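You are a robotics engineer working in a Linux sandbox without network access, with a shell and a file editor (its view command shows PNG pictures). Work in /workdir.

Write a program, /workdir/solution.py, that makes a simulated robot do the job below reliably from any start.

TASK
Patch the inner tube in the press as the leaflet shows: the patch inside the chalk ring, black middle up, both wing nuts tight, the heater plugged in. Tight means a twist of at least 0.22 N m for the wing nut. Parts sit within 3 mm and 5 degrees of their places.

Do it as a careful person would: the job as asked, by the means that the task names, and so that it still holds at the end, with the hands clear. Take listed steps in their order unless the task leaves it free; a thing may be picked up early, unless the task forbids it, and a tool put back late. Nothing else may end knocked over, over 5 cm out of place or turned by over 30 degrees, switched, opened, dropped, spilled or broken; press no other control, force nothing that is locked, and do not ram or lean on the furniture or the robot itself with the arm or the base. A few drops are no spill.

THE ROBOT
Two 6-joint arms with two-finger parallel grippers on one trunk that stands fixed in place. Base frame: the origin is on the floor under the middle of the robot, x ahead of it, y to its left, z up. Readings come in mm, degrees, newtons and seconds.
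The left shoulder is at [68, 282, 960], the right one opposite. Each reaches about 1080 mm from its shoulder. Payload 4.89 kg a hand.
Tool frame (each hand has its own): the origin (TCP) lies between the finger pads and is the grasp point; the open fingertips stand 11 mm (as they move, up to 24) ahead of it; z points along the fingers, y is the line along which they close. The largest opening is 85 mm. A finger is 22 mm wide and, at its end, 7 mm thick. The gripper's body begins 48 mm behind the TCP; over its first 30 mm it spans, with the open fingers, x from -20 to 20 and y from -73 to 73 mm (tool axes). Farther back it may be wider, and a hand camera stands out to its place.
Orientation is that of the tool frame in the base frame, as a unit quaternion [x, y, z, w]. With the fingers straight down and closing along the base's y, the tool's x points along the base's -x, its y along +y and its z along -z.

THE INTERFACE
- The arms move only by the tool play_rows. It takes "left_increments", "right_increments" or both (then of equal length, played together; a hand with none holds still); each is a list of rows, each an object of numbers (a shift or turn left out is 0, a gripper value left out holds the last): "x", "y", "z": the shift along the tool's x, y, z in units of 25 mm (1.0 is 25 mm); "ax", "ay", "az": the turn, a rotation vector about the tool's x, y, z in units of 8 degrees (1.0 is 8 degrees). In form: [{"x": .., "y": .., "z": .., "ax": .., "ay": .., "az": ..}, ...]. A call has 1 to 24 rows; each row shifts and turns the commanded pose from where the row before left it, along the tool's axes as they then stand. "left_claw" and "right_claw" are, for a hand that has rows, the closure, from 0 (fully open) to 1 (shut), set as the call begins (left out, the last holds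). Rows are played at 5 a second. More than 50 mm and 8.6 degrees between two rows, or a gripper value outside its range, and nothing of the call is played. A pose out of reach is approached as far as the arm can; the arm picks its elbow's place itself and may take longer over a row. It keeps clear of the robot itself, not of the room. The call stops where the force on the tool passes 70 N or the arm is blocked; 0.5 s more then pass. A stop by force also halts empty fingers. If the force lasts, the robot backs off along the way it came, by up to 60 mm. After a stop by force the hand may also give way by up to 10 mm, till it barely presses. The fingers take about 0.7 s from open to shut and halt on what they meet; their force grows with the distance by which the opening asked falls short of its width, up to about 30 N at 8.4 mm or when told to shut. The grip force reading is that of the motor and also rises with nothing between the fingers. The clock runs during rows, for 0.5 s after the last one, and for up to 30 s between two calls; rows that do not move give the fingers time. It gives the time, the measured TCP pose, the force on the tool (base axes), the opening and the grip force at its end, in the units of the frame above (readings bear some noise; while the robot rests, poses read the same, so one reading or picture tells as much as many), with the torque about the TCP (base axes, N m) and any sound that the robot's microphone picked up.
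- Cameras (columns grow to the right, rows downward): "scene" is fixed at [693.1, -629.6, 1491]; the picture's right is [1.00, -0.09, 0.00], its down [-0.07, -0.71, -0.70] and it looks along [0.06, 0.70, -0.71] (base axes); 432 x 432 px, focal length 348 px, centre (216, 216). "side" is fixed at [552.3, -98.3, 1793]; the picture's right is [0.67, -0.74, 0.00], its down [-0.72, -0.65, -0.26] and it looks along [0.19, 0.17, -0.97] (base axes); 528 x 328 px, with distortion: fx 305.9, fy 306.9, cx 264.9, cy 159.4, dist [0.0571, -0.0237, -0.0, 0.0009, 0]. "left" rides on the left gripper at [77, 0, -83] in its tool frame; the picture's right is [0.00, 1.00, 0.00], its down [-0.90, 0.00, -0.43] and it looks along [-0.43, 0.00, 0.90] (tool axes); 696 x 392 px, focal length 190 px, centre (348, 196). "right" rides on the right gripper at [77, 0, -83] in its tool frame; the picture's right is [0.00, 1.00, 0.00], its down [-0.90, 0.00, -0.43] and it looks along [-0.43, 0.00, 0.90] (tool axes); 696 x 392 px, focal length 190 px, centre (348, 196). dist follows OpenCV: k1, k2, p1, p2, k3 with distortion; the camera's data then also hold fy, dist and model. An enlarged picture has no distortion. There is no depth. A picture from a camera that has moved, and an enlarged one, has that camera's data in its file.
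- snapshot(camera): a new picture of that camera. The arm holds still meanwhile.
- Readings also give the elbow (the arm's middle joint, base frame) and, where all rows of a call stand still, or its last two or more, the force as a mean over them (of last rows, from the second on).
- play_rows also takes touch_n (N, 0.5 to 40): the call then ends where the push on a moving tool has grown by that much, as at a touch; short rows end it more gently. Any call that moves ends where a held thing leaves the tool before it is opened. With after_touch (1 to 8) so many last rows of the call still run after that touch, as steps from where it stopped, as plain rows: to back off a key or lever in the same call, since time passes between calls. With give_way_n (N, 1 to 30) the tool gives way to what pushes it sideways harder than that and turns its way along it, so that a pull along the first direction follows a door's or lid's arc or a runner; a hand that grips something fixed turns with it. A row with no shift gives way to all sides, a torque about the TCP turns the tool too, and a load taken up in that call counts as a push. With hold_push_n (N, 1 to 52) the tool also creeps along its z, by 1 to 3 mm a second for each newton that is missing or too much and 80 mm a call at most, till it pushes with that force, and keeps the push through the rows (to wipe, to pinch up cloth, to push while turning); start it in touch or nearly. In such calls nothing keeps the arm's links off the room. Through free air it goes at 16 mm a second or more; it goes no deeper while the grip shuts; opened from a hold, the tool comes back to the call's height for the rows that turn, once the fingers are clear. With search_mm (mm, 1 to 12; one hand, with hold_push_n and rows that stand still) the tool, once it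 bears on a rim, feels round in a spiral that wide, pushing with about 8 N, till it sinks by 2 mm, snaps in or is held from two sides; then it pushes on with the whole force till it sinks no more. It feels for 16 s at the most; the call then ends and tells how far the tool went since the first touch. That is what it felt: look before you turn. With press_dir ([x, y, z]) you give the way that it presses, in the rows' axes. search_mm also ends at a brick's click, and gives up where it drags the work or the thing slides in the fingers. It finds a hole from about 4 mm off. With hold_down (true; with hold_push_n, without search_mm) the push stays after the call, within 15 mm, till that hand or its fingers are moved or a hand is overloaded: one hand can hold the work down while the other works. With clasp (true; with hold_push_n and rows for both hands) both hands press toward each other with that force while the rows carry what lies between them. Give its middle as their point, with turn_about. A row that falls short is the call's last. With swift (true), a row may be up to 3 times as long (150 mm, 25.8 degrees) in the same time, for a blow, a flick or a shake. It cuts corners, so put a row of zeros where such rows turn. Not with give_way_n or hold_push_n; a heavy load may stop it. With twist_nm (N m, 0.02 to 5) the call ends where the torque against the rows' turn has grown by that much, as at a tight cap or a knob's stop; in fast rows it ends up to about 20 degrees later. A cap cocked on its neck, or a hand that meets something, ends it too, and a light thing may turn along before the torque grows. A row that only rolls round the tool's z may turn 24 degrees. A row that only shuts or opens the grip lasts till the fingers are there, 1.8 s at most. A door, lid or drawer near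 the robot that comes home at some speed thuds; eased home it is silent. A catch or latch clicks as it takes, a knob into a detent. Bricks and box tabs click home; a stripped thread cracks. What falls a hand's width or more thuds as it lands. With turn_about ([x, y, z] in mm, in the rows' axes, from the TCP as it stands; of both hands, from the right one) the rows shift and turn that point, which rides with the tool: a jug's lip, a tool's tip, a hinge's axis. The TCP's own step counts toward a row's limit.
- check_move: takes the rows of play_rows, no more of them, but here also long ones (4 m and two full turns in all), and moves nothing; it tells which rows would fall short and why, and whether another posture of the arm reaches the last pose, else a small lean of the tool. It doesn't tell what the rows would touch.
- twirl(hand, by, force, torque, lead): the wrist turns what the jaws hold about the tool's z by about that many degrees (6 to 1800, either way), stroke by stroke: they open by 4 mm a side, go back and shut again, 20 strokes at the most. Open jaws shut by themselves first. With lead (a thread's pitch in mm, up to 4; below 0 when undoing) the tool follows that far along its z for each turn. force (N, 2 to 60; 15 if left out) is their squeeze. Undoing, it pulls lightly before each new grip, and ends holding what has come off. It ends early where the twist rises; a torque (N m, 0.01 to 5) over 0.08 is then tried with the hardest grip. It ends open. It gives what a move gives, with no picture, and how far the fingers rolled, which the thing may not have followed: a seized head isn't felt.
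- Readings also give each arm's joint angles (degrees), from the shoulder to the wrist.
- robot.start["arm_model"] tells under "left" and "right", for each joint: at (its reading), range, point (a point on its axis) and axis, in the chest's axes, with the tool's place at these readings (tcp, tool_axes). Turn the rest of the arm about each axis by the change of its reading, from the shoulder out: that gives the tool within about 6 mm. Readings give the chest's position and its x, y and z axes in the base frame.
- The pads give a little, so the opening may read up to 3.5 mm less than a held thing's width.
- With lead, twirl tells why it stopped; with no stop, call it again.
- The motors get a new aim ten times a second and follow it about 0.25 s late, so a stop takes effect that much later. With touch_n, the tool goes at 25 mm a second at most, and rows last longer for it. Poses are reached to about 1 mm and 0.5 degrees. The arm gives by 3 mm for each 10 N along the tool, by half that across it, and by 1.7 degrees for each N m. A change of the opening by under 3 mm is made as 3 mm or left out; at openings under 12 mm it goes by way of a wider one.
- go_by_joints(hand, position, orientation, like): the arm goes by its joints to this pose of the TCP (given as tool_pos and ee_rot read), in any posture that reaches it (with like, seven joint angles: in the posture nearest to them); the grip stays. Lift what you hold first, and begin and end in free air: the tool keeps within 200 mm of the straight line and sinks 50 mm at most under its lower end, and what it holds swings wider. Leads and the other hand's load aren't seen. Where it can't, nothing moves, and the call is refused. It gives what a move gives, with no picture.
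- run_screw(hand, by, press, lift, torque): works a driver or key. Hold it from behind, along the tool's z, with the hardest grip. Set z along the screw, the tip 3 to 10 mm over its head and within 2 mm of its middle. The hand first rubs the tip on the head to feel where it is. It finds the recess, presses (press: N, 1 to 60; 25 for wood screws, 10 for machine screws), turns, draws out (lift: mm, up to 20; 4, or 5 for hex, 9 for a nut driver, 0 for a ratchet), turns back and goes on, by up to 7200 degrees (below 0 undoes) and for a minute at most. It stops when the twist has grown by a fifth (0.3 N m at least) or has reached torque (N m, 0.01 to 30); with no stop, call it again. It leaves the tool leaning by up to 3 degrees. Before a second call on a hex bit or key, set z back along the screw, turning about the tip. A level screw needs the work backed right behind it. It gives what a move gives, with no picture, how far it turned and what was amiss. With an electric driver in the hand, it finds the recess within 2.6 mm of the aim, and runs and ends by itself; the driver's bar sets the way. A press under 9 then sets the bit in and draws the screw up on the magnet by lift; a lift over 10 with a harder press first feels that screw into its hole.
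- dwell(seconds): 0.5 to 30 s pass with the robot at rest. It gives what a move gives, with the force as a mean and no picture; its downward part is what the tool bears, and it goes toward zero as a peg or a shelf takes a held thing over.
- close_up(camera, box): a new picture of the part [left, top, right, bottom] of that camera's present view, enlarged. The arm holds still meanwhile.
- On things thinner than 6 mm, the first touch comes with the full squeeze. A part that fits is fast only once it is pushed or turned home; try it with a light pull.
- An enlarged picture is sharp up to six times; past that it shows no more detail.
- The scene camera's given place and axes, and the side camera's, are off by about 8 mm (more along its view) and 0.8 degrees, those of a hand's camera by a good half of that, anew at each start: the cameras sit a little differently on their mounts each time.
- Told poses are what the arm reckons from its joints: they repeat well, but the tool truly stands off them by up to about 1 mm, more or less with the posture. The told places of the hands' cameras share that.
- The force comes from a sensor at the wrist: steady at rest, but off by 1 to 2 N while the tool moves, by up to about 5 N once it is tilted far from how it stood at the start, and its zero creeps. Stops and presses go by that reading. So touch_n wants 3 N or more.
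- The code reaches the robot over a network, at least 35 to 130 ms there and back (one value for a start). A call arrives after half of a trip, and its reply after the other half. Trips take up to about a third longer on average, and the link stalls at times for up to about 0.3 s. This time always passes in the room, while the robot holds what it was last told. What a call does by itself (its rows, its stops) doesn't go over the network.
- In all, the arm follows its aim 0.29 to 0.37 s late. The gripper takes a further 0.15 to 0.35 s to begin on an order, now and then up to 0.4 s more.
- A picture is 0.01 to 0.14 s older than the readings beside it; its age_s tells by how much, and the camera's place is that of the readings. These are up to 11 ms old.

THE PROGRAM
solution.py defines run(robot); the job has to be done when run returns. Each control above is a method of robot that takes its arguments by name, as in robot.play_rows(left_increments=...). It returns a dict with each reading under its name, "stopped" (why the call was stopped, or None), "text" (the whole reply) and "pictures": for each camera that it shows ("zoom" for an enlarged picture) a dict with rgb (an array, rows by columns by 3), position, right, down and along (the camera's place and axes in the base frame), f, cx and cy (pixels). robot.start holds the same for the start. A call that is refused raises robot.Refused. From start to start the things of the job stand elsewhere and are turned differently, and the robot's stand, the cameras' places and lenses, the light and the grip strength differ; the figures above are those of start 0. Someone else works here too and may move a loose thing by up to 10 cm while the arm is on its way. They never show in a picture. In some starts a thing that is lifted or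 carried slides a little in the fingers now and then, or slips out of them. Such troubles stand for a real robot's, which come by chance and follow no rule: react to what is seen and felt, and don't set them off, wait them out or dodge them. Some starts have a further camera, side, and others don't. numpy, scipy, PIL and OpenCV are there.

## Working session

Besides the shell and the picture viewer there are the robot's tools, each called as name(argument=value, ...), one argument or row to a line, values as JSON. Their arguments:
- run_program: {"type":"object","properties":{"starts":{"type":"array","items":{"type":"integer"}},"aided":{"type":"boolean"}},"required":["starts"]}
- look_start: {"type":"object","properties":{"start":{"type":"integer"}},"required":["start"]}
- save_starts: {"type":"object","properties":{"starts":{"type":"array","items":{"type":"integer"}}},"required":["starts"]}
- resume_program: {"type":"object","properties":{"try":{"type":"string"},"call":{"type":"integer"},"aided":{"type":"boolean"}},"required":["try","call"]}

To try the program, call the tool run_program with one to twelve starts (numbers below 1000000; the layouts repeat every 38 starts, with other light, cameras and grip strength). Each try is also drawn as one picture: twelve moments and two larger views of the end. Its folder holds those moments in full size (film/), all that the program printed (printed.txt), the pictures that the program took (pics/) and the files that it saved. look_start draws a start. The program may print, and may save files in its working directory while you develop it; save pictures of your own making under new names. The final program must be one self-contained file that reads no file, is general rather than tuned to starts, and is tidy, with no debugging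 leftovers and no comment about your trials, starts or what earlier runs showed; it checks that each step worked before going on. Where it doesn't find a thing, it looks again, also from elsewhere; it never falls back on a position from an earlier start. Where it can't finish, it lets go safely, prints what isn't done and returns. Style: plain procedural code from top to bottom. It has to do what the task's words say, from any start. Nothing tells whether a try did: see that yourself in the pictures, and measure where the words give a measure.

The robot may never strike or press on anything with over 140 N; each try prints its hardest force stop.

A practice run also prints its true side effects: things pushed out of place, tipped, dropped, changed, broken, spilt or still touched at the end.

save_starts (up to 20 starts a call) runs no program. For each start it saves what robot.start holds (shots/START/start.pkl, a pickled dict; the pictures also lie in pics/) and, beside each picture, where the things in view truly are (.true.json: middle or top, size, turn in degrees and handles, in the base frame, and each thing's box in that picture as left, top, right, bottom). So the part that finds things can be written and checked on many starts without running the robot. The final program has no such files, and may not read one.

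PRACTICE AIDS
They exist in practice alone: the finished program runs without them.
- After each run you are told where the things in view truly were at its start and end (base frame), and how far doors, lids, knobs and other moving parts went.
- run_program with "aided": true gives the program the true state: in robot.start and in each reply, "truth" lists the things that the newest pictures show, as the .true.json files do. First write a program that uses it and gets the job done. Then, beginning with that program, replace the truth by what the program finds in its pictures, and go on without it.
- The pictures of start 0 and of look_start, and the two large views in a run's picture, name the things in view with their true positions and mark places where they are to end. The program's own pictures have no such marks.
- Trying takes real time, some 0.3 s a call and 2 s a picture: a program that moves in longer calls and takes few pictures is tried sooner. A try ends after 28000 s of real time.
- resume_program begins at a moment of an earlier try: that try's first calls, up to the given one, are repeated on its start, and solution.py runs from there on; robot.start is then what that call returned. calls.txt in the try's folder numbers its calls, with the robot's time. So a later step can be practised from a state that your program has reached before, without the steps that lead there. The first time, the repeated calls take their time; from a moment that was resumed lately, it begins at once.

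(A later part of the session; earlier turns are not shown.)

run_program(
  starts=[0,2,5,7,9,11,13,15,19,22],
  aided=true,
)

```text
start 0: the program ran to its end; ended at 86 s after 51 calls; force stops 0; side effects: none; picture: runs/057_start0/film.png
truly, at the start (base frame, mm): rubber patch middle [625.0, 129.0, 761.0], turned -68.0 degrees; round mould plate middle [695.0, 226.0, 744.0], turned -110.0 degrees; heater block middle [655.0, 346.0, 762.0], turned -139.0 degrees; clamp bar middle [672.0, -249.0, 745.0], turned 61.0 degrees; wing nut middle [634.0, -76.0, 750.0], turned -149.0 degrees; wing nut middle [637.0, 67.0, 750.0], turned 177.0 degrees; heater plug middle [939.0, -129.0, 749.0], turned 91.0 degrees; patch rest middle [625.0, 129.0, 750.0], turned -68.0 degrees; blue lead middle [679.0, 511.0, 743.0]; blue plug middle [776.0, 488.0, 746.0], turned -90.0 degrees; blue plug middle [776.0, 534.0, 746.0], turned -90.0 degrees; orange lead middle [679.0, 609.0, 743.0]; orange plug middle [776.0, 586.0, 746.0], turned -90.0 degrees
truly, at the end (base frame, mm): rubber patch middle [625.0, 129.0, 761.0], turned -68.0 degrees; round mould plate middle [682.0, 307.0, 744.0], turned -148.0 degrees; heater block middle [707.0, 151.0, 762.0], turned -133.0 degrees; clamp bar middle [672.0, -249.0, 745.0], turned 61.0 degrees; wing nut middle [634.0, -76.0, 750.0], turned -149.0 degrees; wing nut middle [637.0, 67.0, 750.0], turned 177.0 degrees; heater plug middle [939.0, -129.0, 749.0], turned 91.0 degrees; patch rest middle [625.0, 129.0, 750.0], turned -68.0 degrees; punctured inner tube middle [1003.0, -15.0, 760.0]; heater lead middle [1007.0, -145.0, 744.0]; leaflet middle [1144.0, -15.0, 1033.0], turned -90.0 degrees

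start 2: the program ran to its end; ended at 82 s after 49 calls; force stops 0; side effects: none; picture: runs/057_start2/film.png
truly, at the start (base frame, mm): rubber patch middle [694.0, 38.0, 761.0], turned -85.0 degrees; round mould plate middle [623.0, 113.0, 744.0], turned -77.0 degrees; heater block middle [754.0, 178.0, 762.0], turned 77.0 degrees; clamp bar middle [699.0, -301.0, 745.0], turned 98.0 degrees; wing nut middle [684.0, -218.0, 750.0], turned -62.0 degrees; wing nut middle [757.0, -407.0, 750.0], turned -103.0 degrees; heater plug middle [946.0, -260.0, 749.0], turned 93.0 degrees; patch rest middle [694.0, 38.0, 750.0], turned -85.0 degrees; blue lead middle [679.0, 361.0, 743.0]
truly, at the end (base frame, mm): rubber patch middle [647.0, 65.0, 752.0], turned -107.0 degrees; round mould plate middle [623.0, 113.0, 744.0], turned -77.0 degrees; heater block middle [691.0, 92.0, 762.0], turned -138.0 degrees; clamp bar middle [699.0, -301.0, 745.0], turned 98.0 degrees; wing nut middle [684.0, -218.0, 750.0], turned -62.0 degrees; wing nut middle [757.0, -407.0, 750.0], turned -103.0 degrees; heater plug middle [946.0, -260.0, 749.0], turned 93.0 degrees; patch rest middle [624.0, 53.0, 750.0], turned -85.0 degrees; punctured inner tube middle [1003.0, -165.0, 760.0]; heater lead middle [1012.0, -287.0, 744.0]; leaflet middle [1147.0, -147.0, 1033.0], turned -90.0 degrees

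start 5: the program ran to its end; ended at 87 s after 53 calls; force stops 0; side effects: none; picture: runs/057_start5/film.png
truly, at the start (base frame, mm): rubber patch middle [605.0, -70.0, 761.0], turned -121.0 degrees; round mould plate middle [637.0, -12.0, 744.0], turned -83.0 degrees; heater block middle [673.0, 134.0, 762.0], turned -120.0 degrees; clamp bar middle [643.0, -425.0, 745.0], turned 42.0 degrees; wing nut middle [589.0, -143.0, 750.0], turned 162.0 degrees; wing nut middle [543.0, -236.0, 750.0], turned 112.0 degrees; heater plug middle [891.0, -308.0, 749.0], turned 93.0 degrees; heater lead middle [960.0, -303.0, 744.0]; patch rest middle [605.0, -70.0, 750.0], turned -121.0 degrees; blue lead middle [629.0, 361.0, 743.0]; blue plug middle [726.0, 338.0, 746.0], turned -90.0 degrees; punctured inner tube middle [953.0, -165.0, 760.0]; leaflet middle [1098.0, -215.0, 1033.0], turned -89.0 degrees
truly, at the end (base frame, mm): rubber patch middle [605.0, -70.0, 761.0], turned -121.0 degrees; round mould plate middle [637.0, -12.0, 744.0], turned -83.0 degrees; heater block middle [726.0, -142.0, 802.0], turned 93.0 degrees; clamp bar middle [643.0, -425.0, 745.0], turned 42.0 degrees; wing nut middle [589.0, -143.0, 750.0], turned 162.0 degrees; wing nut middle [543.0, -236.0, 750.0], turned 112.0 degrees; heater plug middle [891.0, -308.0, 749.0], turned 93.0 degrees; patch rest middle [605.0, -70.0, 750.0], turned -121.0 degrees; punctured inner tube middle [953.0, -165.0, 760.0]; orange lead middle [629.0, 459.0, 743.0]; blue lead middle [629.0, 361.0, 743.0]; orange plug middle [726.0, 436.0, 746.0], turned -90.0 degrees; orange plug middle [726.0, 482.0, 746.0], turned -90.0 degrees; blue plug middle [726.0, 384.0, 746.0],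 turned -90.0 degrees; heater lead middle [960.0, -303.0, 744.0]; purple plug middle [726.0, 534.0, 746.0], turned -90.0 degrees

start 7: the program ran to its end; ended at 84 s after 52 calls; force stops 0; side effects: none; picture: runs/057_start7/film.png
truly, at the start (base frame, mm): rubber patch middle [704.0, 69.0, 761.0], turned -75.0 degrees; round mould plate middle [747.0, 160.0, 744.0], turned -103.0 degrees; heater block middle [720.0, 286.0, 762.0], turned 92.0 degrees; clamp bar middle [641.0, -329.0, 745.0], turned 165.0 degrees; wing nut middle [738.0, -227.0, 750.0], turned 5.0 degrees; wing nut middle [636.0, 21.0, 750.0], turned 66.0 degrees; heater plug middle [918.0, -200.0, 749.0], turned 94.0 degrees; patch rest middle [704.0, 69.0, 750.0], turned -75.0 degrees
truly, at the end (base frame, mm): rubber patch middle [704.0, 69.0, 761.0], turned -75.0 degrees; round mould plate middle [747.0, 160.0, 744.0], turned -103.0 degrees; heater block middle [783.0, -59.0, 802.0], turned 119.0 degrees; clamp bar middle [641.0, -329.0, 745.0], turned 165.0 degrees; wing nut middle [738.0, -227.0, 750.0], turned 5.0 degrees; wing nut middle [636.0, 21.0, 750.0], turned 66.0 degrees; heater plug middle [918.0, -200.0, 749.0], turned 94.0 degrees; patch rest middle [704.0, 69.0, 750.0], turned -75.0 degrees; punctured inner tube middle [1003.0, -65.0, 760.0]; heater lead middle [996.0, -201.0, 744.0]; leaflet middle [1144.0, -65.0, 1033.0], turned -90.0 degrees

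start 9: the program ran to its end; ended at 88 s after 53 calls; force stops 0; side effects: none; picture: runs/057_start9/film.png
truly, at the start (base frame, mm): rubber patch middle [613.0, 39.0, 761.0], turned -117.0 degrees; round mould plate middle [638.0, -78.0, 744.0], turned -4.0 degrees; heater block middle [668.0, 202.0, 762.0], turned 168.0 degrees; clamp bar middle [737.0, -324.0, 745.0], turned 155.0 degrees; wing nut middle [563.0, -114.0, 750.0], turned -161.0 degrees; wing nut middle [625.0, -278.0, 750.0], turned -158.0 degrees; heater plug middle [860.0, -193.0, 749.0], turned 90.0 degrees; patch rest middle [613.0, 39.0, 750.0], turned -117.0 degrees; blue lead middle [629.0, 461.0, 743.0]; blue plug middle [726.0, 438.0, 746.0], turned -90.0 degrees
truly, at the end (base frame, mm): rubber patch middle [613.0, 39.0, 761.0], turned -117.0 degrees; round mould plate middle [638.0, -78.0, 744.0], turned -4.0 degrees; heater block middle [680.0, 129.0, 762.0], turned 150.0 degrees; clamp bar middle [737.0, -324.0, 745.0], turned 155.0 degrees; wing nut middle [563.0, -114.0, 750.0], turned -161.0 degrees; wing nut middle [625.0, -278.0, 750.0], turned -158.0 degrees; heater plug middle [860.0, -193.0, 749.0], turned 90.0 degrees; patch rest middle [613.0, 39.0, 750.0], turned -117.0 degrees; punctured inner tube middle [953.0, -65.0, 761.0]; blue lead middle [629.0, 461.0, 743.0]; orange lead middle [629.0, 559.0, 743.0]; heater lead middle [938.0, -200.0, 744.0]; blue plug middle [726.0, 438.0, 746.0], turned -90.0 degrees; blue plug middle [726.0, 484.0, 746.0], turned -90.0 degrees; orange plug middle [726.0, 536.0, 746.0], turned -90.0 degrees; orange plug middle [726.0, 582.0, 746.0], turned -90.0 degrees

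start 11: the program ran to its end; ended at 94 s after 53 calls; force stops 0; side effects: none; picture: runs/057_start11/film.png
truly, at the start (base frame, mm): rubber patch middle [636.0, -28.0, 761.0], turned -125.0 degrees; round mould plate middle [666.0, -165.0, 744.0], turned -105.0 degrees; heater block middle [691.0, 125.0, 762.0], turned 47.0 degrees; clamp bar middle [687.0, -411.0, 745.0], turned -106.0 degrees; wing nut middle [606.0, -295.0, 750.0], turned 124.0 degrees; wing nut middle [731.0, -313.0, 750.0], turned 75.0 degrees; heater plug middle [953.0, -287.0, 749.0], turned 84.0 degrees; patch rest middle [636.0, -28.0, 750.0], turned -125.0 degrees; blue lead middle [679.0, 361.0, 743.0]; blue plug middle [776.0, 338.0, 746.0], turned -90.0 degrees
truly, at the end (base frame, mm): rubber patch middle [636.0, -28.0, 761.0], turned -125.0 degrees; round mould plate middle [666.0, -165.0, 744.0], turned -105.0 degrees; heater block middle [775.0, -124.0, 803.0], turned -156.0 degrees; clamp bar middle [687.0, -411.0, 745.0], turned -106.0 degrees; wing nut middle [606.0, -295.0, 750.0], turned 124.0 degrees; wing nut middle [731.0, -313.0, 750.0], turned 75.0 degrees; heater plug middle [953.0, -287.0, 749.0], turned 84.0 degrees; patch rest middle [636.0, -28.0, 750.0], turned -125.0 degrees; punctured inner tube middle [1003.0, -165.0, 760.0]; orange lead middle [679.0, 459.0, 743.0]; blue lead middle [679.0, 361.0, 743.0]; heater lead middle [1010.0, -297.0, 744.0]; leaflet middle [1144.0, -165.0, 1033.0], turned -90.0 degrees; orange plug middle [776.0, 436.0, 746.0], turned -90.0 degrees; orange plug middle [776.0, 482.0, 746.0], turned -90.0 degrees; blue plug middle [776.0, 384.0, 746.0], turned -90.0 degrees

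start 13: the program ran to its end; ended at 143 s after 78 calls; force stops 0; side effects: tp heater on the floor; picture: runs/057_start13/film.png
truly, at the start (base frame, mm): rubber patch middle [709.0, 95.0, 761.0], turned -86.0 degrees; round mould plate middle [706.0, -82.0, 744.0], turned 157.0 degrees; heater block middle [759.0, 266.0, 762.0], turned -137.0 degrees; clamp bar middle [763.0, -337.0, 745.0], turned -61.0 degrees; wing nut middle [698.0, -219.0, 750.0], turned 22.0 degrees; wing nut middle [764.0, -222.0, 750.0], turned 144.0 degrees; heater plug middle [974.0, -171.0, 749.0], turned 83.0 degrees; patch rest middle [709.0, 95.0, 750.0], turned -86.0 degrees; blue lead middle [729.0, 461.0, 743.0]
truly, at the end (base frame, mm): rubber patch middle [709.0, 95.0, 761.0], turned -86.0 degrees; round mould plate middle [706.0, -82.0, 744.0], turned 157.0 degrees; heater block middle [917.0, -32.0, 25.0], turned -89.0 degrees; clamp bar middle [763.0, -337.0, 745.0], turned -61.0 degrees; wing nut middle [698.0, -219.0, 750.0], turned 22.0 degrees; wing nut middle [764.0, -222.0, 750.0], turned 144.0 degrees; heater plug middle [974.0, -171.0, 749.0], turned 83.0 degrees; patch rest middle [709.0, 95.0, 750.0], turned -86.0 degrees; punctured inner tube middle [1053.0, -65.0, 760.0]; heater lead middle [1040.0, -194.0, 744.0]; leaflet middle [1194.0, -65.0, 1033.0], turned -90.0 degrees

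start 15: the program ran to its end; ended at 88 s after 52 calls; force stops 0; side effects: none; picture: runs/057_start15/film.png
truly, at the start (base frame, mm): rubber patch middle [677.0, 23.0, 761.0], turned -68.0 degrees; round mould plate middle [686.0, 110.0, 744.0], turned -91.0 degrees; heater block middle [696.0, 246.0, 762.0], turned -3.0 degrees; clamp bar middle [715.0, -394.0, 745.0], turned -70.0 degrees; wing nut middle [624.0, -145.0, 750.0], turned 112.0 degrees; wing nut middle [641.0, -81.0, 750.0], turned 138.0 degrees; heater plug middle [909.0, -248.0, 749.0], turned 88.0 degrees; patch rest middle [677.0, 23.0, 750.0], turned -68.0 degrees
truly, at the end (base frame, mm): rubber patch middle [581.0, 21.0, 747.0], turned -84.0 degrees; round mould plate middle [686.0, 111.0, 744.0], turned -91.0 degrees; heater block middle [641.0, 44.0, 762.0], turned 23.0 degrees; clamp bar middle [715.0, -394.0, 745.0], turned -70.0 degrees; wing nut middle [624.0, -145.0, 750.0], turned 112.0 degrees; wing nut middle [641.0, -81.0, 750.0], turned 138.0 degrees; heater plug middle [909.0, -248.0, 749.0], turned 88.0 degrees; patch rest middle [581.0, -10.0, 750.0], turned -127.0 degrees; punctured inner tube middle [1003.0, -115.0, 760.0]; heater lead middle [986.0, -252.0, 744.0]

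start 19: the program ran to its end; ended at 91 s after 53 calls; force stops 0; side effects: none; picture: runs/057_start19/film.png
truly, at the start (base frame, mm): rubber patch middle [696.0, 18.0, 761.0], turned -81.0 degrees; round mould plate middle [630.0, -128.0, 744.0], turned 136.0 degrees; heater block middle [720.0, 168.0, 762.0], turned 110.0 degrees; clamp bar middle [716.0, -457.0, 745.0], turned 84.0 degrees; wing nut middle [703.0, -344.0, 750.0], turned -30.0 degrees; wing nut middle [660.0, -285.0, 750.0], turned -54.0 degrees; heater plug middle [899.0, -240.0, 749.0], turned 96.0 degrees; blue lead middle [679.0, 361.0, 743.0]; blue plug middle [776.0, 338.0, 746.0], turned -90.0 degrees; patch rest middle [696.0, 18.0, 750.0], turned -81.0 degrees; blue plug middle [776.0, 384.0, 746.0], turned -90.0 degrees; orange lead middle [679.0, 459.0, 743.0]; orange plug middle [776.0, 436.0, 746.0], turned -90.0 degrees
truly, at the end (base frame, mm): rubber patch middle [696.0, 18.0, 761.0], turned -81.0 degrees; round mould plate middle [630.0, -128.0, 744.0], turned 136.0 degrees; heater block middle [770.0, 102.0, 762.0], turned 152.0 degrees; clamp bar middle [716.0, -457.0, 745.0], turned 84.0 degrees; wing nut middle [703.0, -344.0, 750.0], turned -30.0 degrees; wing nut middle [660.0, -285.0, 750.0], turned -54.0 degrees; heater plug middle [899.0, -240.0, 749.0], turned 96.0 degrees; patch rest middle [696.0, 18.0, 750.0], turned -81.0 degrees; punctured inner tube middle [1004.0, -165.0, 760.0]; orange lead middle [679.0, 459.0, 743.0]; heater lead middle [982.0, -283.0, 744.0]; blue lead middle [679.0, 361.0, 743.0]; leaflet middle [1144.0, -165.0, 1033.0], turned -90.0 degrees; orange plug middle [776.0, 436.0, 746.0], turned -90.0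 degrees; orange plug middle [776.0, 482.0, 746.0], turned -90.0 degrees

start 22: the program ran to its end; ended at 98 s after 56 calls; force stops 0; side effects: none; picture: runs/057_start22/film.png
truly, at the start (base frame, mm): rubber patch middle [529.0, -54.0, 761.0], turned -111.0 degrees; round mould plate middle [658.0, 186.0, 744.0], turned -154.0 degrees; heater block middle [626.0, 61.0, 762.0], turned -178.0 degrees; clamp bar middle [589.0, -402.0, 745.0], turned -98.0 degrees; wing nut middle [568.0, -203.0, 750.0], turned 9.0 degrees; wing nut middle [562.0, -156.0, 750.0], turned 92.0 degrees; heater plug middle [836.0, -228.0, 749.0], turned 80.0 degrees; patch rest middle [529.0, -54.0, 750.0], turned -111.0 degrees; blue plug middle [676.0, 388.0, 746.0], turned -90.0 degrees
truly, at the end (base frame, mm): rubber patch middle [529.0, -54.0, 761.0], turned -111.0 degrees; round mould plate middle [658.0, 186.0, 744.0], turned -154.0 degrees; heater block middle [588.0, 9.0, 767.0], turned 0.0 degrees; clamp bar middle [589.0, -402.0, 745.0], turned -98.0 degrees; wing nut middle [568.0, -203.0, 750.0], turned 9.0 degrees; wing nut middle [562.0, -156.0, 750.0], turned 92.0 degrees; heater plug middle [836.0, -228.0, 749.0], turned 80.0 degrees; patch rest middle [529.0, -54.0, 750.0], turned -111.0 degrees; blue lead middle [579.0, 411.0, 743.0]; orange lead middle [579.0, 509.0, 743.0]; punctured inner tube middle [903.0, -115.0, 760.0]; blue plug middle [676.0, 434.0, 746.0], turned -90.0 degrees; orange plug middle [676.0, 486.0, 746.0], turned -90.0 degrees; blue plug middle [676.0, 388.0, 746.0], turned -90.0 degrees; orange plug middle [676.0, 532.0, 746.0], turned -90.0 degrees; heater lead middle [896.0, -246.0, 744.0]
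```

```bash
cd /workdir && for d in runs/057_*; do echo $d $(grep "DROP\|where" $d/log.txt | sed -n '1p;$p' | cut -d' ' -f2- | cut -c1-70); done
```

```text
runs/057_start0 #44 DROP block [-60.9 159.3 104.2] #51 where block (((-83 166 -18) 0))
runs/057_start11 #46 DROP block [-23.5 69.6 125.6] #53 where block (((-15 41 23) 137))
runs/057_start13 #78 where block (((42 87 -728) 61) ((70 71 -753) 123)) #78 where block (((42 87 -728) 61) ((70 71 -753) 123))
runs/057_start15 #45 DROP block [-42.5 165.3 104.8] #52 where block (((-149 159 -18) 0))
runs/057_start19 #46 DROP block [-28.1 142.9 124.0] #53 where block (((-20 267 -18) 134))
runs/057_start2 #42 DROP block [-14.1 120.3 124.7] #49 where block (((-99 257 -18) 0))
runs/057_start22 #49 DROP block [-50.1 132.7 124.9] #56 where block (((-102 124 -13) 90))
runs/057_start5 #46 DROP block [-16.8 71.8 125.0] #53 where block (((-14 23 22) 180))
runs/057_start7 #45 DROP block [-9.8 47.9 125.5] #52 where block (((-7 6 22) 0))
runs/057_start9 #46 DROP block [-44.8 164.3 104.6] #53 where block (((-60 194 -18) 0))
```

```bash
cd /workdir && ./build.sh dev && wc -l solution.py p*.py && cat build.sh
```

```text
1435 solution.py
  1435 solution.py
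   272 p1_core.py
   165 p2_press.py
   156 p3_parts.py
   397 p4_fetch.py
   381 p5_job.py
  2806 total
#!/bin/bash
# build.sh dev [extra.py] | final
cd /workdir
if [ "$1" = final ]; then cat p1_core.py p2_press.py p3_parts.py p4_fetch.py p5_job.py | grep -v '^ *note[_a-z]*(' > solution.py
else cat p1_core.py p2_press.py p3_parts.py p4_fetch.py p5_job.py dev.py $2 > solution.py; fi
python3 -m py_compile solution.py && python3 -m pyflakes solution.py 2>/dev/null | head; wc -l solution.py
```

```bash
cd /workdir && cat p1_core.py p2_press.py
```

```text
from itertools import product

import cv2
import numpy as np
from scipy.optimize import least_squares
from scipy.spatial.transform import Rotation as Rot

HANDS = ("right", "left")
SIDE = {"left": 1.0, "right": -1.0}
UP = np.array([0.0, 0.0, 1.0])
FINGERS_DOWN = np.diag([-1.0, 1.0, -1.0])
WORKPLACE = np.array([770.0, -40.0, -180.0])  # middle of the first survey, from the chest

state = {}


class Trouble(Exception):
    """A step could not be done."""


def vec(*values):
    return np.array(values, float)


def unit(v):
    return v / max(np.linalg.norm(v), 1e-9)


def wrap(angle, period=360.0):
    return (angle + period / 2) % period - period / 2


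def heading(angle):
    return vec(np.cos(np.radians(angle)), np.sin(np.radians(angle)), 0.0)


def bearing(v):
    return float(np.degrees(np.arctan2(v[1], v[0])))


def turn(rotvec):
    return Rot.from_rotvec(np.radians(rotvec)).as_matrix()


# ---------------------------------------------------------------- arms

def attitude(yaw, lean=(0.0, 0.0)):
    """Tool axes with the fingers down, turned by yaw, then swung toward lean (degrees in x and y)."""
    return turn([lean[1], -lean[0], 0.0]) @ turn(UP * yaw) @ FINGERS_DOWN


def yaw_and_lean(axes):
    z = axes[:, 2]
    flat = np.hypot(z[0], z[1])
    lean = z[:2] / max(flat, 1e-9) * np.degrees(np.arctan2(flat, -z[2]))
    return bearing(-(turn([-lean[1], lean[0], 0.0]) @ axes)[:, 0]), lean


def shoulder(hand):
    return state["shoulder"][hand]


def arm_plane(hand, place, axes):
    """Bearing of the arm's plane, and the millimetres of reach to spare at a tool pose."""
    wrist = place - 242.0 * axes[:, 2] - shoulder(hand)
    angle = bearing(wrist) + SIDE[hand] * np.degrees(np.arcsin(min(134.0 / np.hypot(*wrist[:2]), 1.0)))
    joint = wrist - 100.0 * unit(np.cross(axes[:, 2], heading(angle + 90)))
    return angle, 817.0 - np.hypot(joint @ heading(angle), joint[2])


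def spare_reach(hand, place, axes):
    return arm_plane(hand, place, axes)[1]


def wrist_roll(hand, place, axes):
    return wrap(yaw_and_lean(axes)[0] - arm_plane(hand, place, axes)[0])


def leaning_out(hand, place, yaw):
    """Tool axes at this yaw with the least outward lean that reaches the place."""
    outward = unit((place - shoulder(hand))[:2])
    for lean in np.arange(0.0, 30.0, 0.5):
        if spare_reach(hand, place, attitude(yaw, lean * outward)) > 1.5:
            break
    return attitude(yaw, lean * outward)


def drawn_in(hand, place, axes):
    """The pose, drawn toward the shoulder as far as the arm's reach demands."""
    inward = unit((shoulder(hand) - place) * [1, 1, 0])
    for distance in range(0, 400, 2):
        if spare_reach(hand, place + distance * inward, axes) > 1.5:
            break
    return place + distance * inward, axes


def call(name, **arguments):
    reply = getattr(state["robot"], name)(**arguments)
    state["readings"].update(reply)
    return reply


def reading(hand, name):
    return np.array(state["readings"][f"{hand}_{name}"], float)


def tool(hand):
    return reading(hand, "tool_pos"), Rot.from_quat(reading(hand, "ee_rot")).as_matrix()


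def width(hand):
    return float(reading(hand, "gripper_width"))


def play(hand, rows, opening=None, **options):
    if opening is not None:
        options[hand + "_claw"] = float(np.clip(1.0 - opening / 85.0, 0.0, 1.0))
    return call("play_rows", **{hand + "_increments": rows}, **options)


def row(shift=(0, 0, 0), rotvec=(0, 0, 0)):
    values = np.r_[np.divide(shift, 25.0), np.divide(rotvec, 8.0)]
    return dict(zip(("x", "y", "z", "ax", "ay", "az"), map(float, values)))


def rows_through(hand, poses, step=45.0, swing=8.0):
    """Rows from the present pose through the given ones, turning the way the wrist's range allows."""
    def describe(place, axes):
        roll = wrist_roll(hand, place, axes)
        return np.r_[place, arm_plane(hand, place, axes)[0] + roll, yaw_and_lean(axes)[1]]

    place, axes = tool(hand)
    start, rows = describe(place, axes), []
    for pose in poses:
        change = describe(*pose) - start
        count = int(max(1, np.ceil(np.linalg.norm(change[:3]) / step),
                        np.ceil((abs(change[3]) + np.linalg.norm(change[4:])) / swing)))
        for k in range(1, count + 1):
            at = start + change * k / count
            next_axes = attitude(at[3], at[4:])
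            rows.append(row(axes.T @ (at[:3] - place), Rot.from_matrix(axes.T @ next_axes).as_rotvec(degrees=True)))
            place, axes = at[:3], next_axes
        start = start + change
    return rows


def follow(hand, poses, opening=None, step=45.0, rest=0, **options):
    """Move through the poses; returns why the arm stopped early, or None."""
    rows = rows_through(hand, poses, step) + [row()] * rest
    for first in range(0, len(rows), 24):
        stopped = play(hand, rows[first:first + 24], opening, **options)["stopped"]
        if stopped:
            note("stopped", "touch" if "changed by as much" in stopped else stopped[:90], tool(hand)[0], reading(hand, "wrist_force"))
            return stopped
    return None


def move(hand, place, axes=None, **options):
    return follow(hand, [(place, tool(hand)[1] if axes is None else axes)], **options)


def settle(hand, place, axes, **options):
    """Go to a pose in free air and take out what error is left."""
    for _ in range(4):
        stopped = move(hand, place, axes, **options)
        here, now = tool(hand)
        if stopped or np.linalg.norm(here - place) < 0.45 and Rot.from_matrix(now.T @ axes).magnitude() < 0.005:
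            break
    return stopped


def shift(hand, by, step=15.0, rest=0, **options):
    """Shift the commanded pose; unlike move, this is true under load as well."""
    count = int(np.clip(np.ceil(np.linalg.norm(by) / step), 1, 24 - rest))
    return play(hand, [row(tool(hand)[1].T @ by / count)] * count + [row()] * rest, **options)["stopped"]


def grip(hand, opening):
    play(hand, [row()], opening)
    return width(hand)


def travel(hand, place, axes, **options):
    """Go to a pose by way of a height that clears the press."""
    here, now = tool(hand)
    height = state["ring"][2] + 125.0
    stops = [drawn_in(hand, vec(p[0], p[1], height), a) for p, a in ((here, now), (place, axes)) if p[2] < height - 1]
    return follow(hand, stops + [(place, axes)], **options)


def park(hand):
    place = shoulder(hand) + vec(420.0, 30.0 * SIDE[hand], 120.0)
    if np.linalg.norm(tool(hand)[0] - place) > 20:
        travel(hand, place, attitude(0.0))


# ---------------------------------------------------------------- cameras

def camera_of(hand, picture):
    """A hand picture with the camera's pose corrected for how it sits on its mount."""
    axes = np.stack([picture["right"], picture["down"], picture["along"]], 1)
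    view = dict(rgb=(picture["rgb"] / state["grey"][hand]).astype(np.float32),
                hidden=np.zeros(picture["rgb"].shape[:2], np.float32),
                f=picture["f"], centre=vec(picture["cx"], picture["cy"]),
                told=(np.array(picture["position"], float), Rot.from_matrix(axes).as_matrix()))
    return remounted(view, state["mount"][hand])


def remounted(view, mount):
    place, axes = view["told"]
    return dict(view, place=place + axes @ mount[:3], axes=axes @ turn(mount[3:6]))


def project(view, points):
    local = (points - view["place"]) @ view["axes"]
    return view["centre"] + view["f"] * local[..., :2] / np.maximum(local[..., 2:], 1.0)


def sample(image, pixels, outside=cv2.BORDER_CONSTANT):
    pixels = np.clip(pixels - 0.5, -9999, 9999).astype(np.float32)
    return cv2.remap(image, pixels[..., 0], pixels[..., 1], cv2.INTER_LINEAR, borderMode=outside)


def top_view(view, middle, half, grain):
    """The picture as a map of the level plane through middle; rows run along x, columns along y."""
    half = np.broadcast_to(half, 2)
    xs, ys = (middle[k] + np.arange(-half[k], half[k] + grain / 2, grain) for k in (0, 1))
    points = np.stack(np.broadcast_arrays(xs[:, None], ys[None, :], middle[2]), -1)
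    return sample(view["rgb"], project(view, points)), points


def hiding(view, shapes):
    """The picture with what these convex shapes cover marked as hidden."""
    hidden = view["hidden"].copy()
    for corners in shapes:
        cv2.fillConvexPoly(hidden, cv2.convexHull(np.clip(project(view, corners), -9999, 9999).astype(np.int32)), 1)
    return dict(view, hidden=hidden)


def box_corners(xs, ys, zs):
    return np.array([(x, y, z) for x in xs for y in ys for z in zs], float)


def ring_points(radius, count=48, start=0.0, stop=360.0):
    angles = np.radians(np.linspace(start, stop, count, endpoint=False))
    return radius * np.stack([np.cos(angles), np.sin(angles), 0 * angles], -1)


def look(hand, points, most=6.0):
    """An enlarged picture that takes in the given points."""
    place, axes = tool(hand)
    mount = state["camera"][hand]
    whole = remounted(dict(mount, told=(place + axes @ mount["place"], axes @ mount["axes"])), state["mount"][hand])
    pixels = project(whole, np.reshape(points, (-1, 3)))
    frame = 2 * mount["centre"]
    low, high = np.clip(pixels.min(0), 0, frame), np.clip(pixels.max(0), 0, frame)
    half = frame / 2 * np.clip(((high - low + 4) / frame).max(), 1 / most, 0.9)
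    middle = np.clip((low + high) / 2, half, frame - half)
    box = [int(round(v)) for v in np.r_[middle - half, middle + half]]
    return camera_of(hand, call("close_up", camera=hand, box=box)["pictures"]["zoom"])


def begin(robot):
    state.update(robot=robot, readings=dict(robot.start), shoulder={}, camera={}, press={}, done=[], nuts=[], missed=[],
                 mount={hand: np.zeros(6) for hand in HANDS}, grey={hand: np.ones(3) for hand in HANDS},
                 ring=np.add(robot.start["chest position"], WORKPLACE))
    for hand in HANDS:
        state["shoulder"][hand] = np.add(robot.start["chest position"], robot.start["arm_model"][hand]["point"][0])
        place, axes = tool(hand)
        view = camera_of(hand, robot.start["pictures"][hand])
        state["camera"][hand] = dict(f=view["f"], centre=view["centre"],
                                     place=axes.T @ (view["place"] - place), axes=axes.T @ view["axes"])


# ---------------------------------------------------------------- the press

RING_RADIUS = 23.3
RING_HEIGHT = 40.0
STUD_SPAN = 54.0
STUD_TOP = 58.7
TUBE_RADIUS = 20.0
TUBE_BEND = 150.0  # the tube's middle line runs at this distance round the oblong TUBE_CORE
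TUBE_CORE = np.array([[150.0, -130.0], [277.0, 130.0]])
SURVEY_OFFSETS = ((0.0, 0.0), (-120.0, 90.0), (60.0, -110.0), (-60.0, 0.0))
BOLTS = np.array([[x, y, -25.2] for x in (-61.0, 61.0) for y in (-76.0, 76.0)])


def bright_lines(image):
    grey = cv2.GaussianBlur(image.mean(2), (0, 0), 0.7)
    return cv2.morphologyEx(grey, cv2.MORPH_TOPHAT, cv2.getStructuringElement(cv2.MORPH_ELLIPSE, (7, 7)))


def find_ring(view, near, half):
    """Middle and apparent radius of the chalk ring on the level plane through near, or None."""
    image, points = top_view(view, near, np.add(half, 32), 1.0)
    lines = np.sqrt(bright_lines(image))
    distance = np.hypot(*np.mgrid[-32:33, -32:33])
    best = (0.0, None, None)
    for radius in RING_RADIUS + np.arange(-2, 2.1):
        pattern = np.exp(-(distance - radius) ** 2 / 2.5).astype(np.float32)
        match = cv2.matchTemplate(lines, pattern, cv2.TM_CCOEFF_NORMED)
        i, j = np.unravel_index(match.argmax(), match.shape)
        if match[i, j] > best[0]:
            best = (match[i, j], points[i + 32, j + 32], radius)
    score, middle, radius = best
    if score < 0.45:
        return None
    grey, spokes, steps = view["rgb"].mean(2), ring_points(1.0, 90), np.arange(-3, 3.01, 0.2)
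    for _ in range(3):
        profile = sample(grey, project(view, middle + spokes[:, None] * (radius + steps)[:, None]))
        ground = np.maximum(profile[:, :2].mean(1), profile[:, -2:].mean(1))[:, None]
        weight = np.maximum(profile - (ground + profile.max(1, keepdims=True)) / 2, 0)
        clear = weight.sum(1) > 0.4 * np.median(weight.sum(1))
        offsets = (weight @ steps)[clear] / weight.sum(1)[clear]
        terms = np.c_[spokes[clear, :2], np.ones(clear.sum())]
        change = least_squares(lambda c: terms @ c - offsets, np.zeros(3), loss="cauchy", f_scale=0.15).x
        middle, radius = middle + vec(*change[:2], 0), radius + change[2]
    return middle, radius


def find_bolt(view, near):
    """Middle of a bright bolt head on the press's base, or None."""
    image, points = top_view(view, near, 11, 0.25)
    grey = cv2.GaussianBlur(image.min(2), (0, 0), 1.5)
    ground, peak = np.median(grey), np.percentile(grey[16:-16, 16:-16], 94)
    count, labels, stats, middles = cv2.connectedComponentsWithStats((grey > (ground + peak) / 2).astype(np.uint8))
    for k in range(1, count):
        left, top, wide, tall, area = stats[k]
        inside = min(left, top) > 0 and max(left + wide, top + tall) < len(grey)
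        if inside and peak > ground + 0.13 and 400 < area < 1700 and area > 0.6 * max(wide, tall) ** 2:
            return points[labels == k].mean(0)
    return None


def press_marks(view, near):
    """The ring's middle and the bolt heads in a picture, as (point on the press, pixel) pairs."""
    ring = find_ring(view, near, 35)
    if ring is None:
        return []
    marks = [(np.zeros(3), project(view, ring[0]))]
    middle = view["place"] + (ring[0] - view["place"]) * RING_RADIUS / ring[1]
    for bolt in BOLTS:
        found = find_bolt(view, middle + bolt)
        if found is not None:
            marks.append((bolt, project(view, found)))
    return marks


def calibrate(hand):
    """Look at the press from five wrist poses; solve for the camera's seat and the press's place."""
    near = state["ring"]
    away = (near - shoulder(hand)) * [1, 1, 0]
    ahead, across = unit(away), np.cross(UP, unit(away))
    facing = bearing(ahead) + SIDE[hand] * 9.0
    seen = []

    def misfit(x):
        errors = [project(remounted(view, x[:6]), x[6:9] + points @ turn(UP * x[9]).T) - pixels
                  for view, points, pixels in seen]
        return np.r_[np.concatenate(errors).ravel(), x[:3] / 50, x[3:6] / 5]

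    for height in (160.0, 135.0, 190.0):
        spot = near - ahead * max(np.linalg.norm(away) - 840.0, 0.0) + UP * height
        for aside, roll, lean in ((0, 0, 0), (0, 80, 0), (-50, 0, 25), (50, 0, -25), (0, -80, 0)):
            travel(hand, *drawn_in(hand, spot + aside * across, attitude(facing + roll, lean * across[:2])),
                   opening=85.0, rest=3)
            view = look(hand, near + BOLTS * 1.35)
            marks = press_marks(view, near)
            if marks:
                seen.append((view, np.array([m[0] for m in marks]), np.array([m[1] for m in marks])))
        if len(seen) >= 4 and sum(len(points) for _, points, _ in seen) >= 12:
            solution = least_squares(misfit, np.r_[state["mount"][hand], near, 0.0], loss="cauchy", f_scale=0.5)
            note("calibrate", hand, [len(s[1]) for s in seen], solution.x, np.percentile(np.abs(solution.fun), [50, 80, 100]))
            if np.percentile(np.abs(solution.fun), 80) < 1.0:
                state["mount"][hand], state["ring"] = solution.x[:6], solution.x[6:9]
                state["press"][hand] = solution.x[6:9], solution.x[9]
                return
    raise Trouble("the press could not be measured")


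def other(hand):
    return HANDS[1 - HANDS.index(hand)]


def press_frame(hand):
    return turn(UP * state["press"][hand][1])


def on_press(hand, x=0.0, y=0.0, z=0.0):
    """A point given from the ring's middle, as this hand has measured the press."""
    return state["press"][hand][0] + press_frame(hand) @ vec(x, y, z)


def table_height(hand):
    return on_press(hand)[2] - RING_HEIGHT


def off_tube(hand, points):
    """How far points lie outside the tube's middle line, and the way outward there."""
    local = (points - on_press(hand))[..., :2]
    out = local - np.clip(local, *TUBE_CORE)
    distance = np.linalg.norm(out, axis=-1)
    return distance - TUBE_BEND, out @ np.eye(2, 3) / np.maximum(distance, 1.0)[..., None]


def survey(offset=(0.0, 0.0)):
    """One picture of each half of the table; the table's colour becomes the cameras' grey."""
    state.update(survey=[], emptied={})
    for hand in HANDS:
        if state["press"]:
            park(other(hand))
        middle = state["ring"] + vec(offset[0], offset[1] + 210.0 * SIDE[hand], -RING_HEIGHT)
        travel(hand, *drawn_in(hand, middle + vec(-110.0, 0.0, 420.0), attitude(0.0, (13.0, 0.0))), opening=85.0, rest=2)
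        view = look(hand, middle + np.array([[x, y, 0.0] for x in (-260, 230) for y in (-330, 330)]))
        patch = top_view(view, middle, (110, 150), 4.0)[0].reshape(-1, 3)
        grey = np.maximum(np.median(patch, 0), 1e-3)
        state["grey"][hand] = state["grey"][hand] * grey
        state["survey"].append(dict(view, rgb=view["rgb"] / grey))


def find_press():
    for offset in SURVEY_OFFSETS:
        survey(offset)
        for view in state["survey"]:
            image, points = top_view(view, state["ring"] + vec(*offset, -25.0), (280, 440), 4.0)
            green = cv2.GaussianBlur(paint("press", image), (0, 0), 12)
            base = points[np.unravel_index(green.argmax(), green.shape)]
            ring = find_ring(view, base + UP * 25.0, 100)
            note("press", green.max(), base, ring)
            if ring is not None:
                state["ring"] = ring[0]
                for hand in HANDS:
                    park(other(hand))
                    calibrate(hand)
                survey()
                return
    raise Trouble("the press was not found")
```

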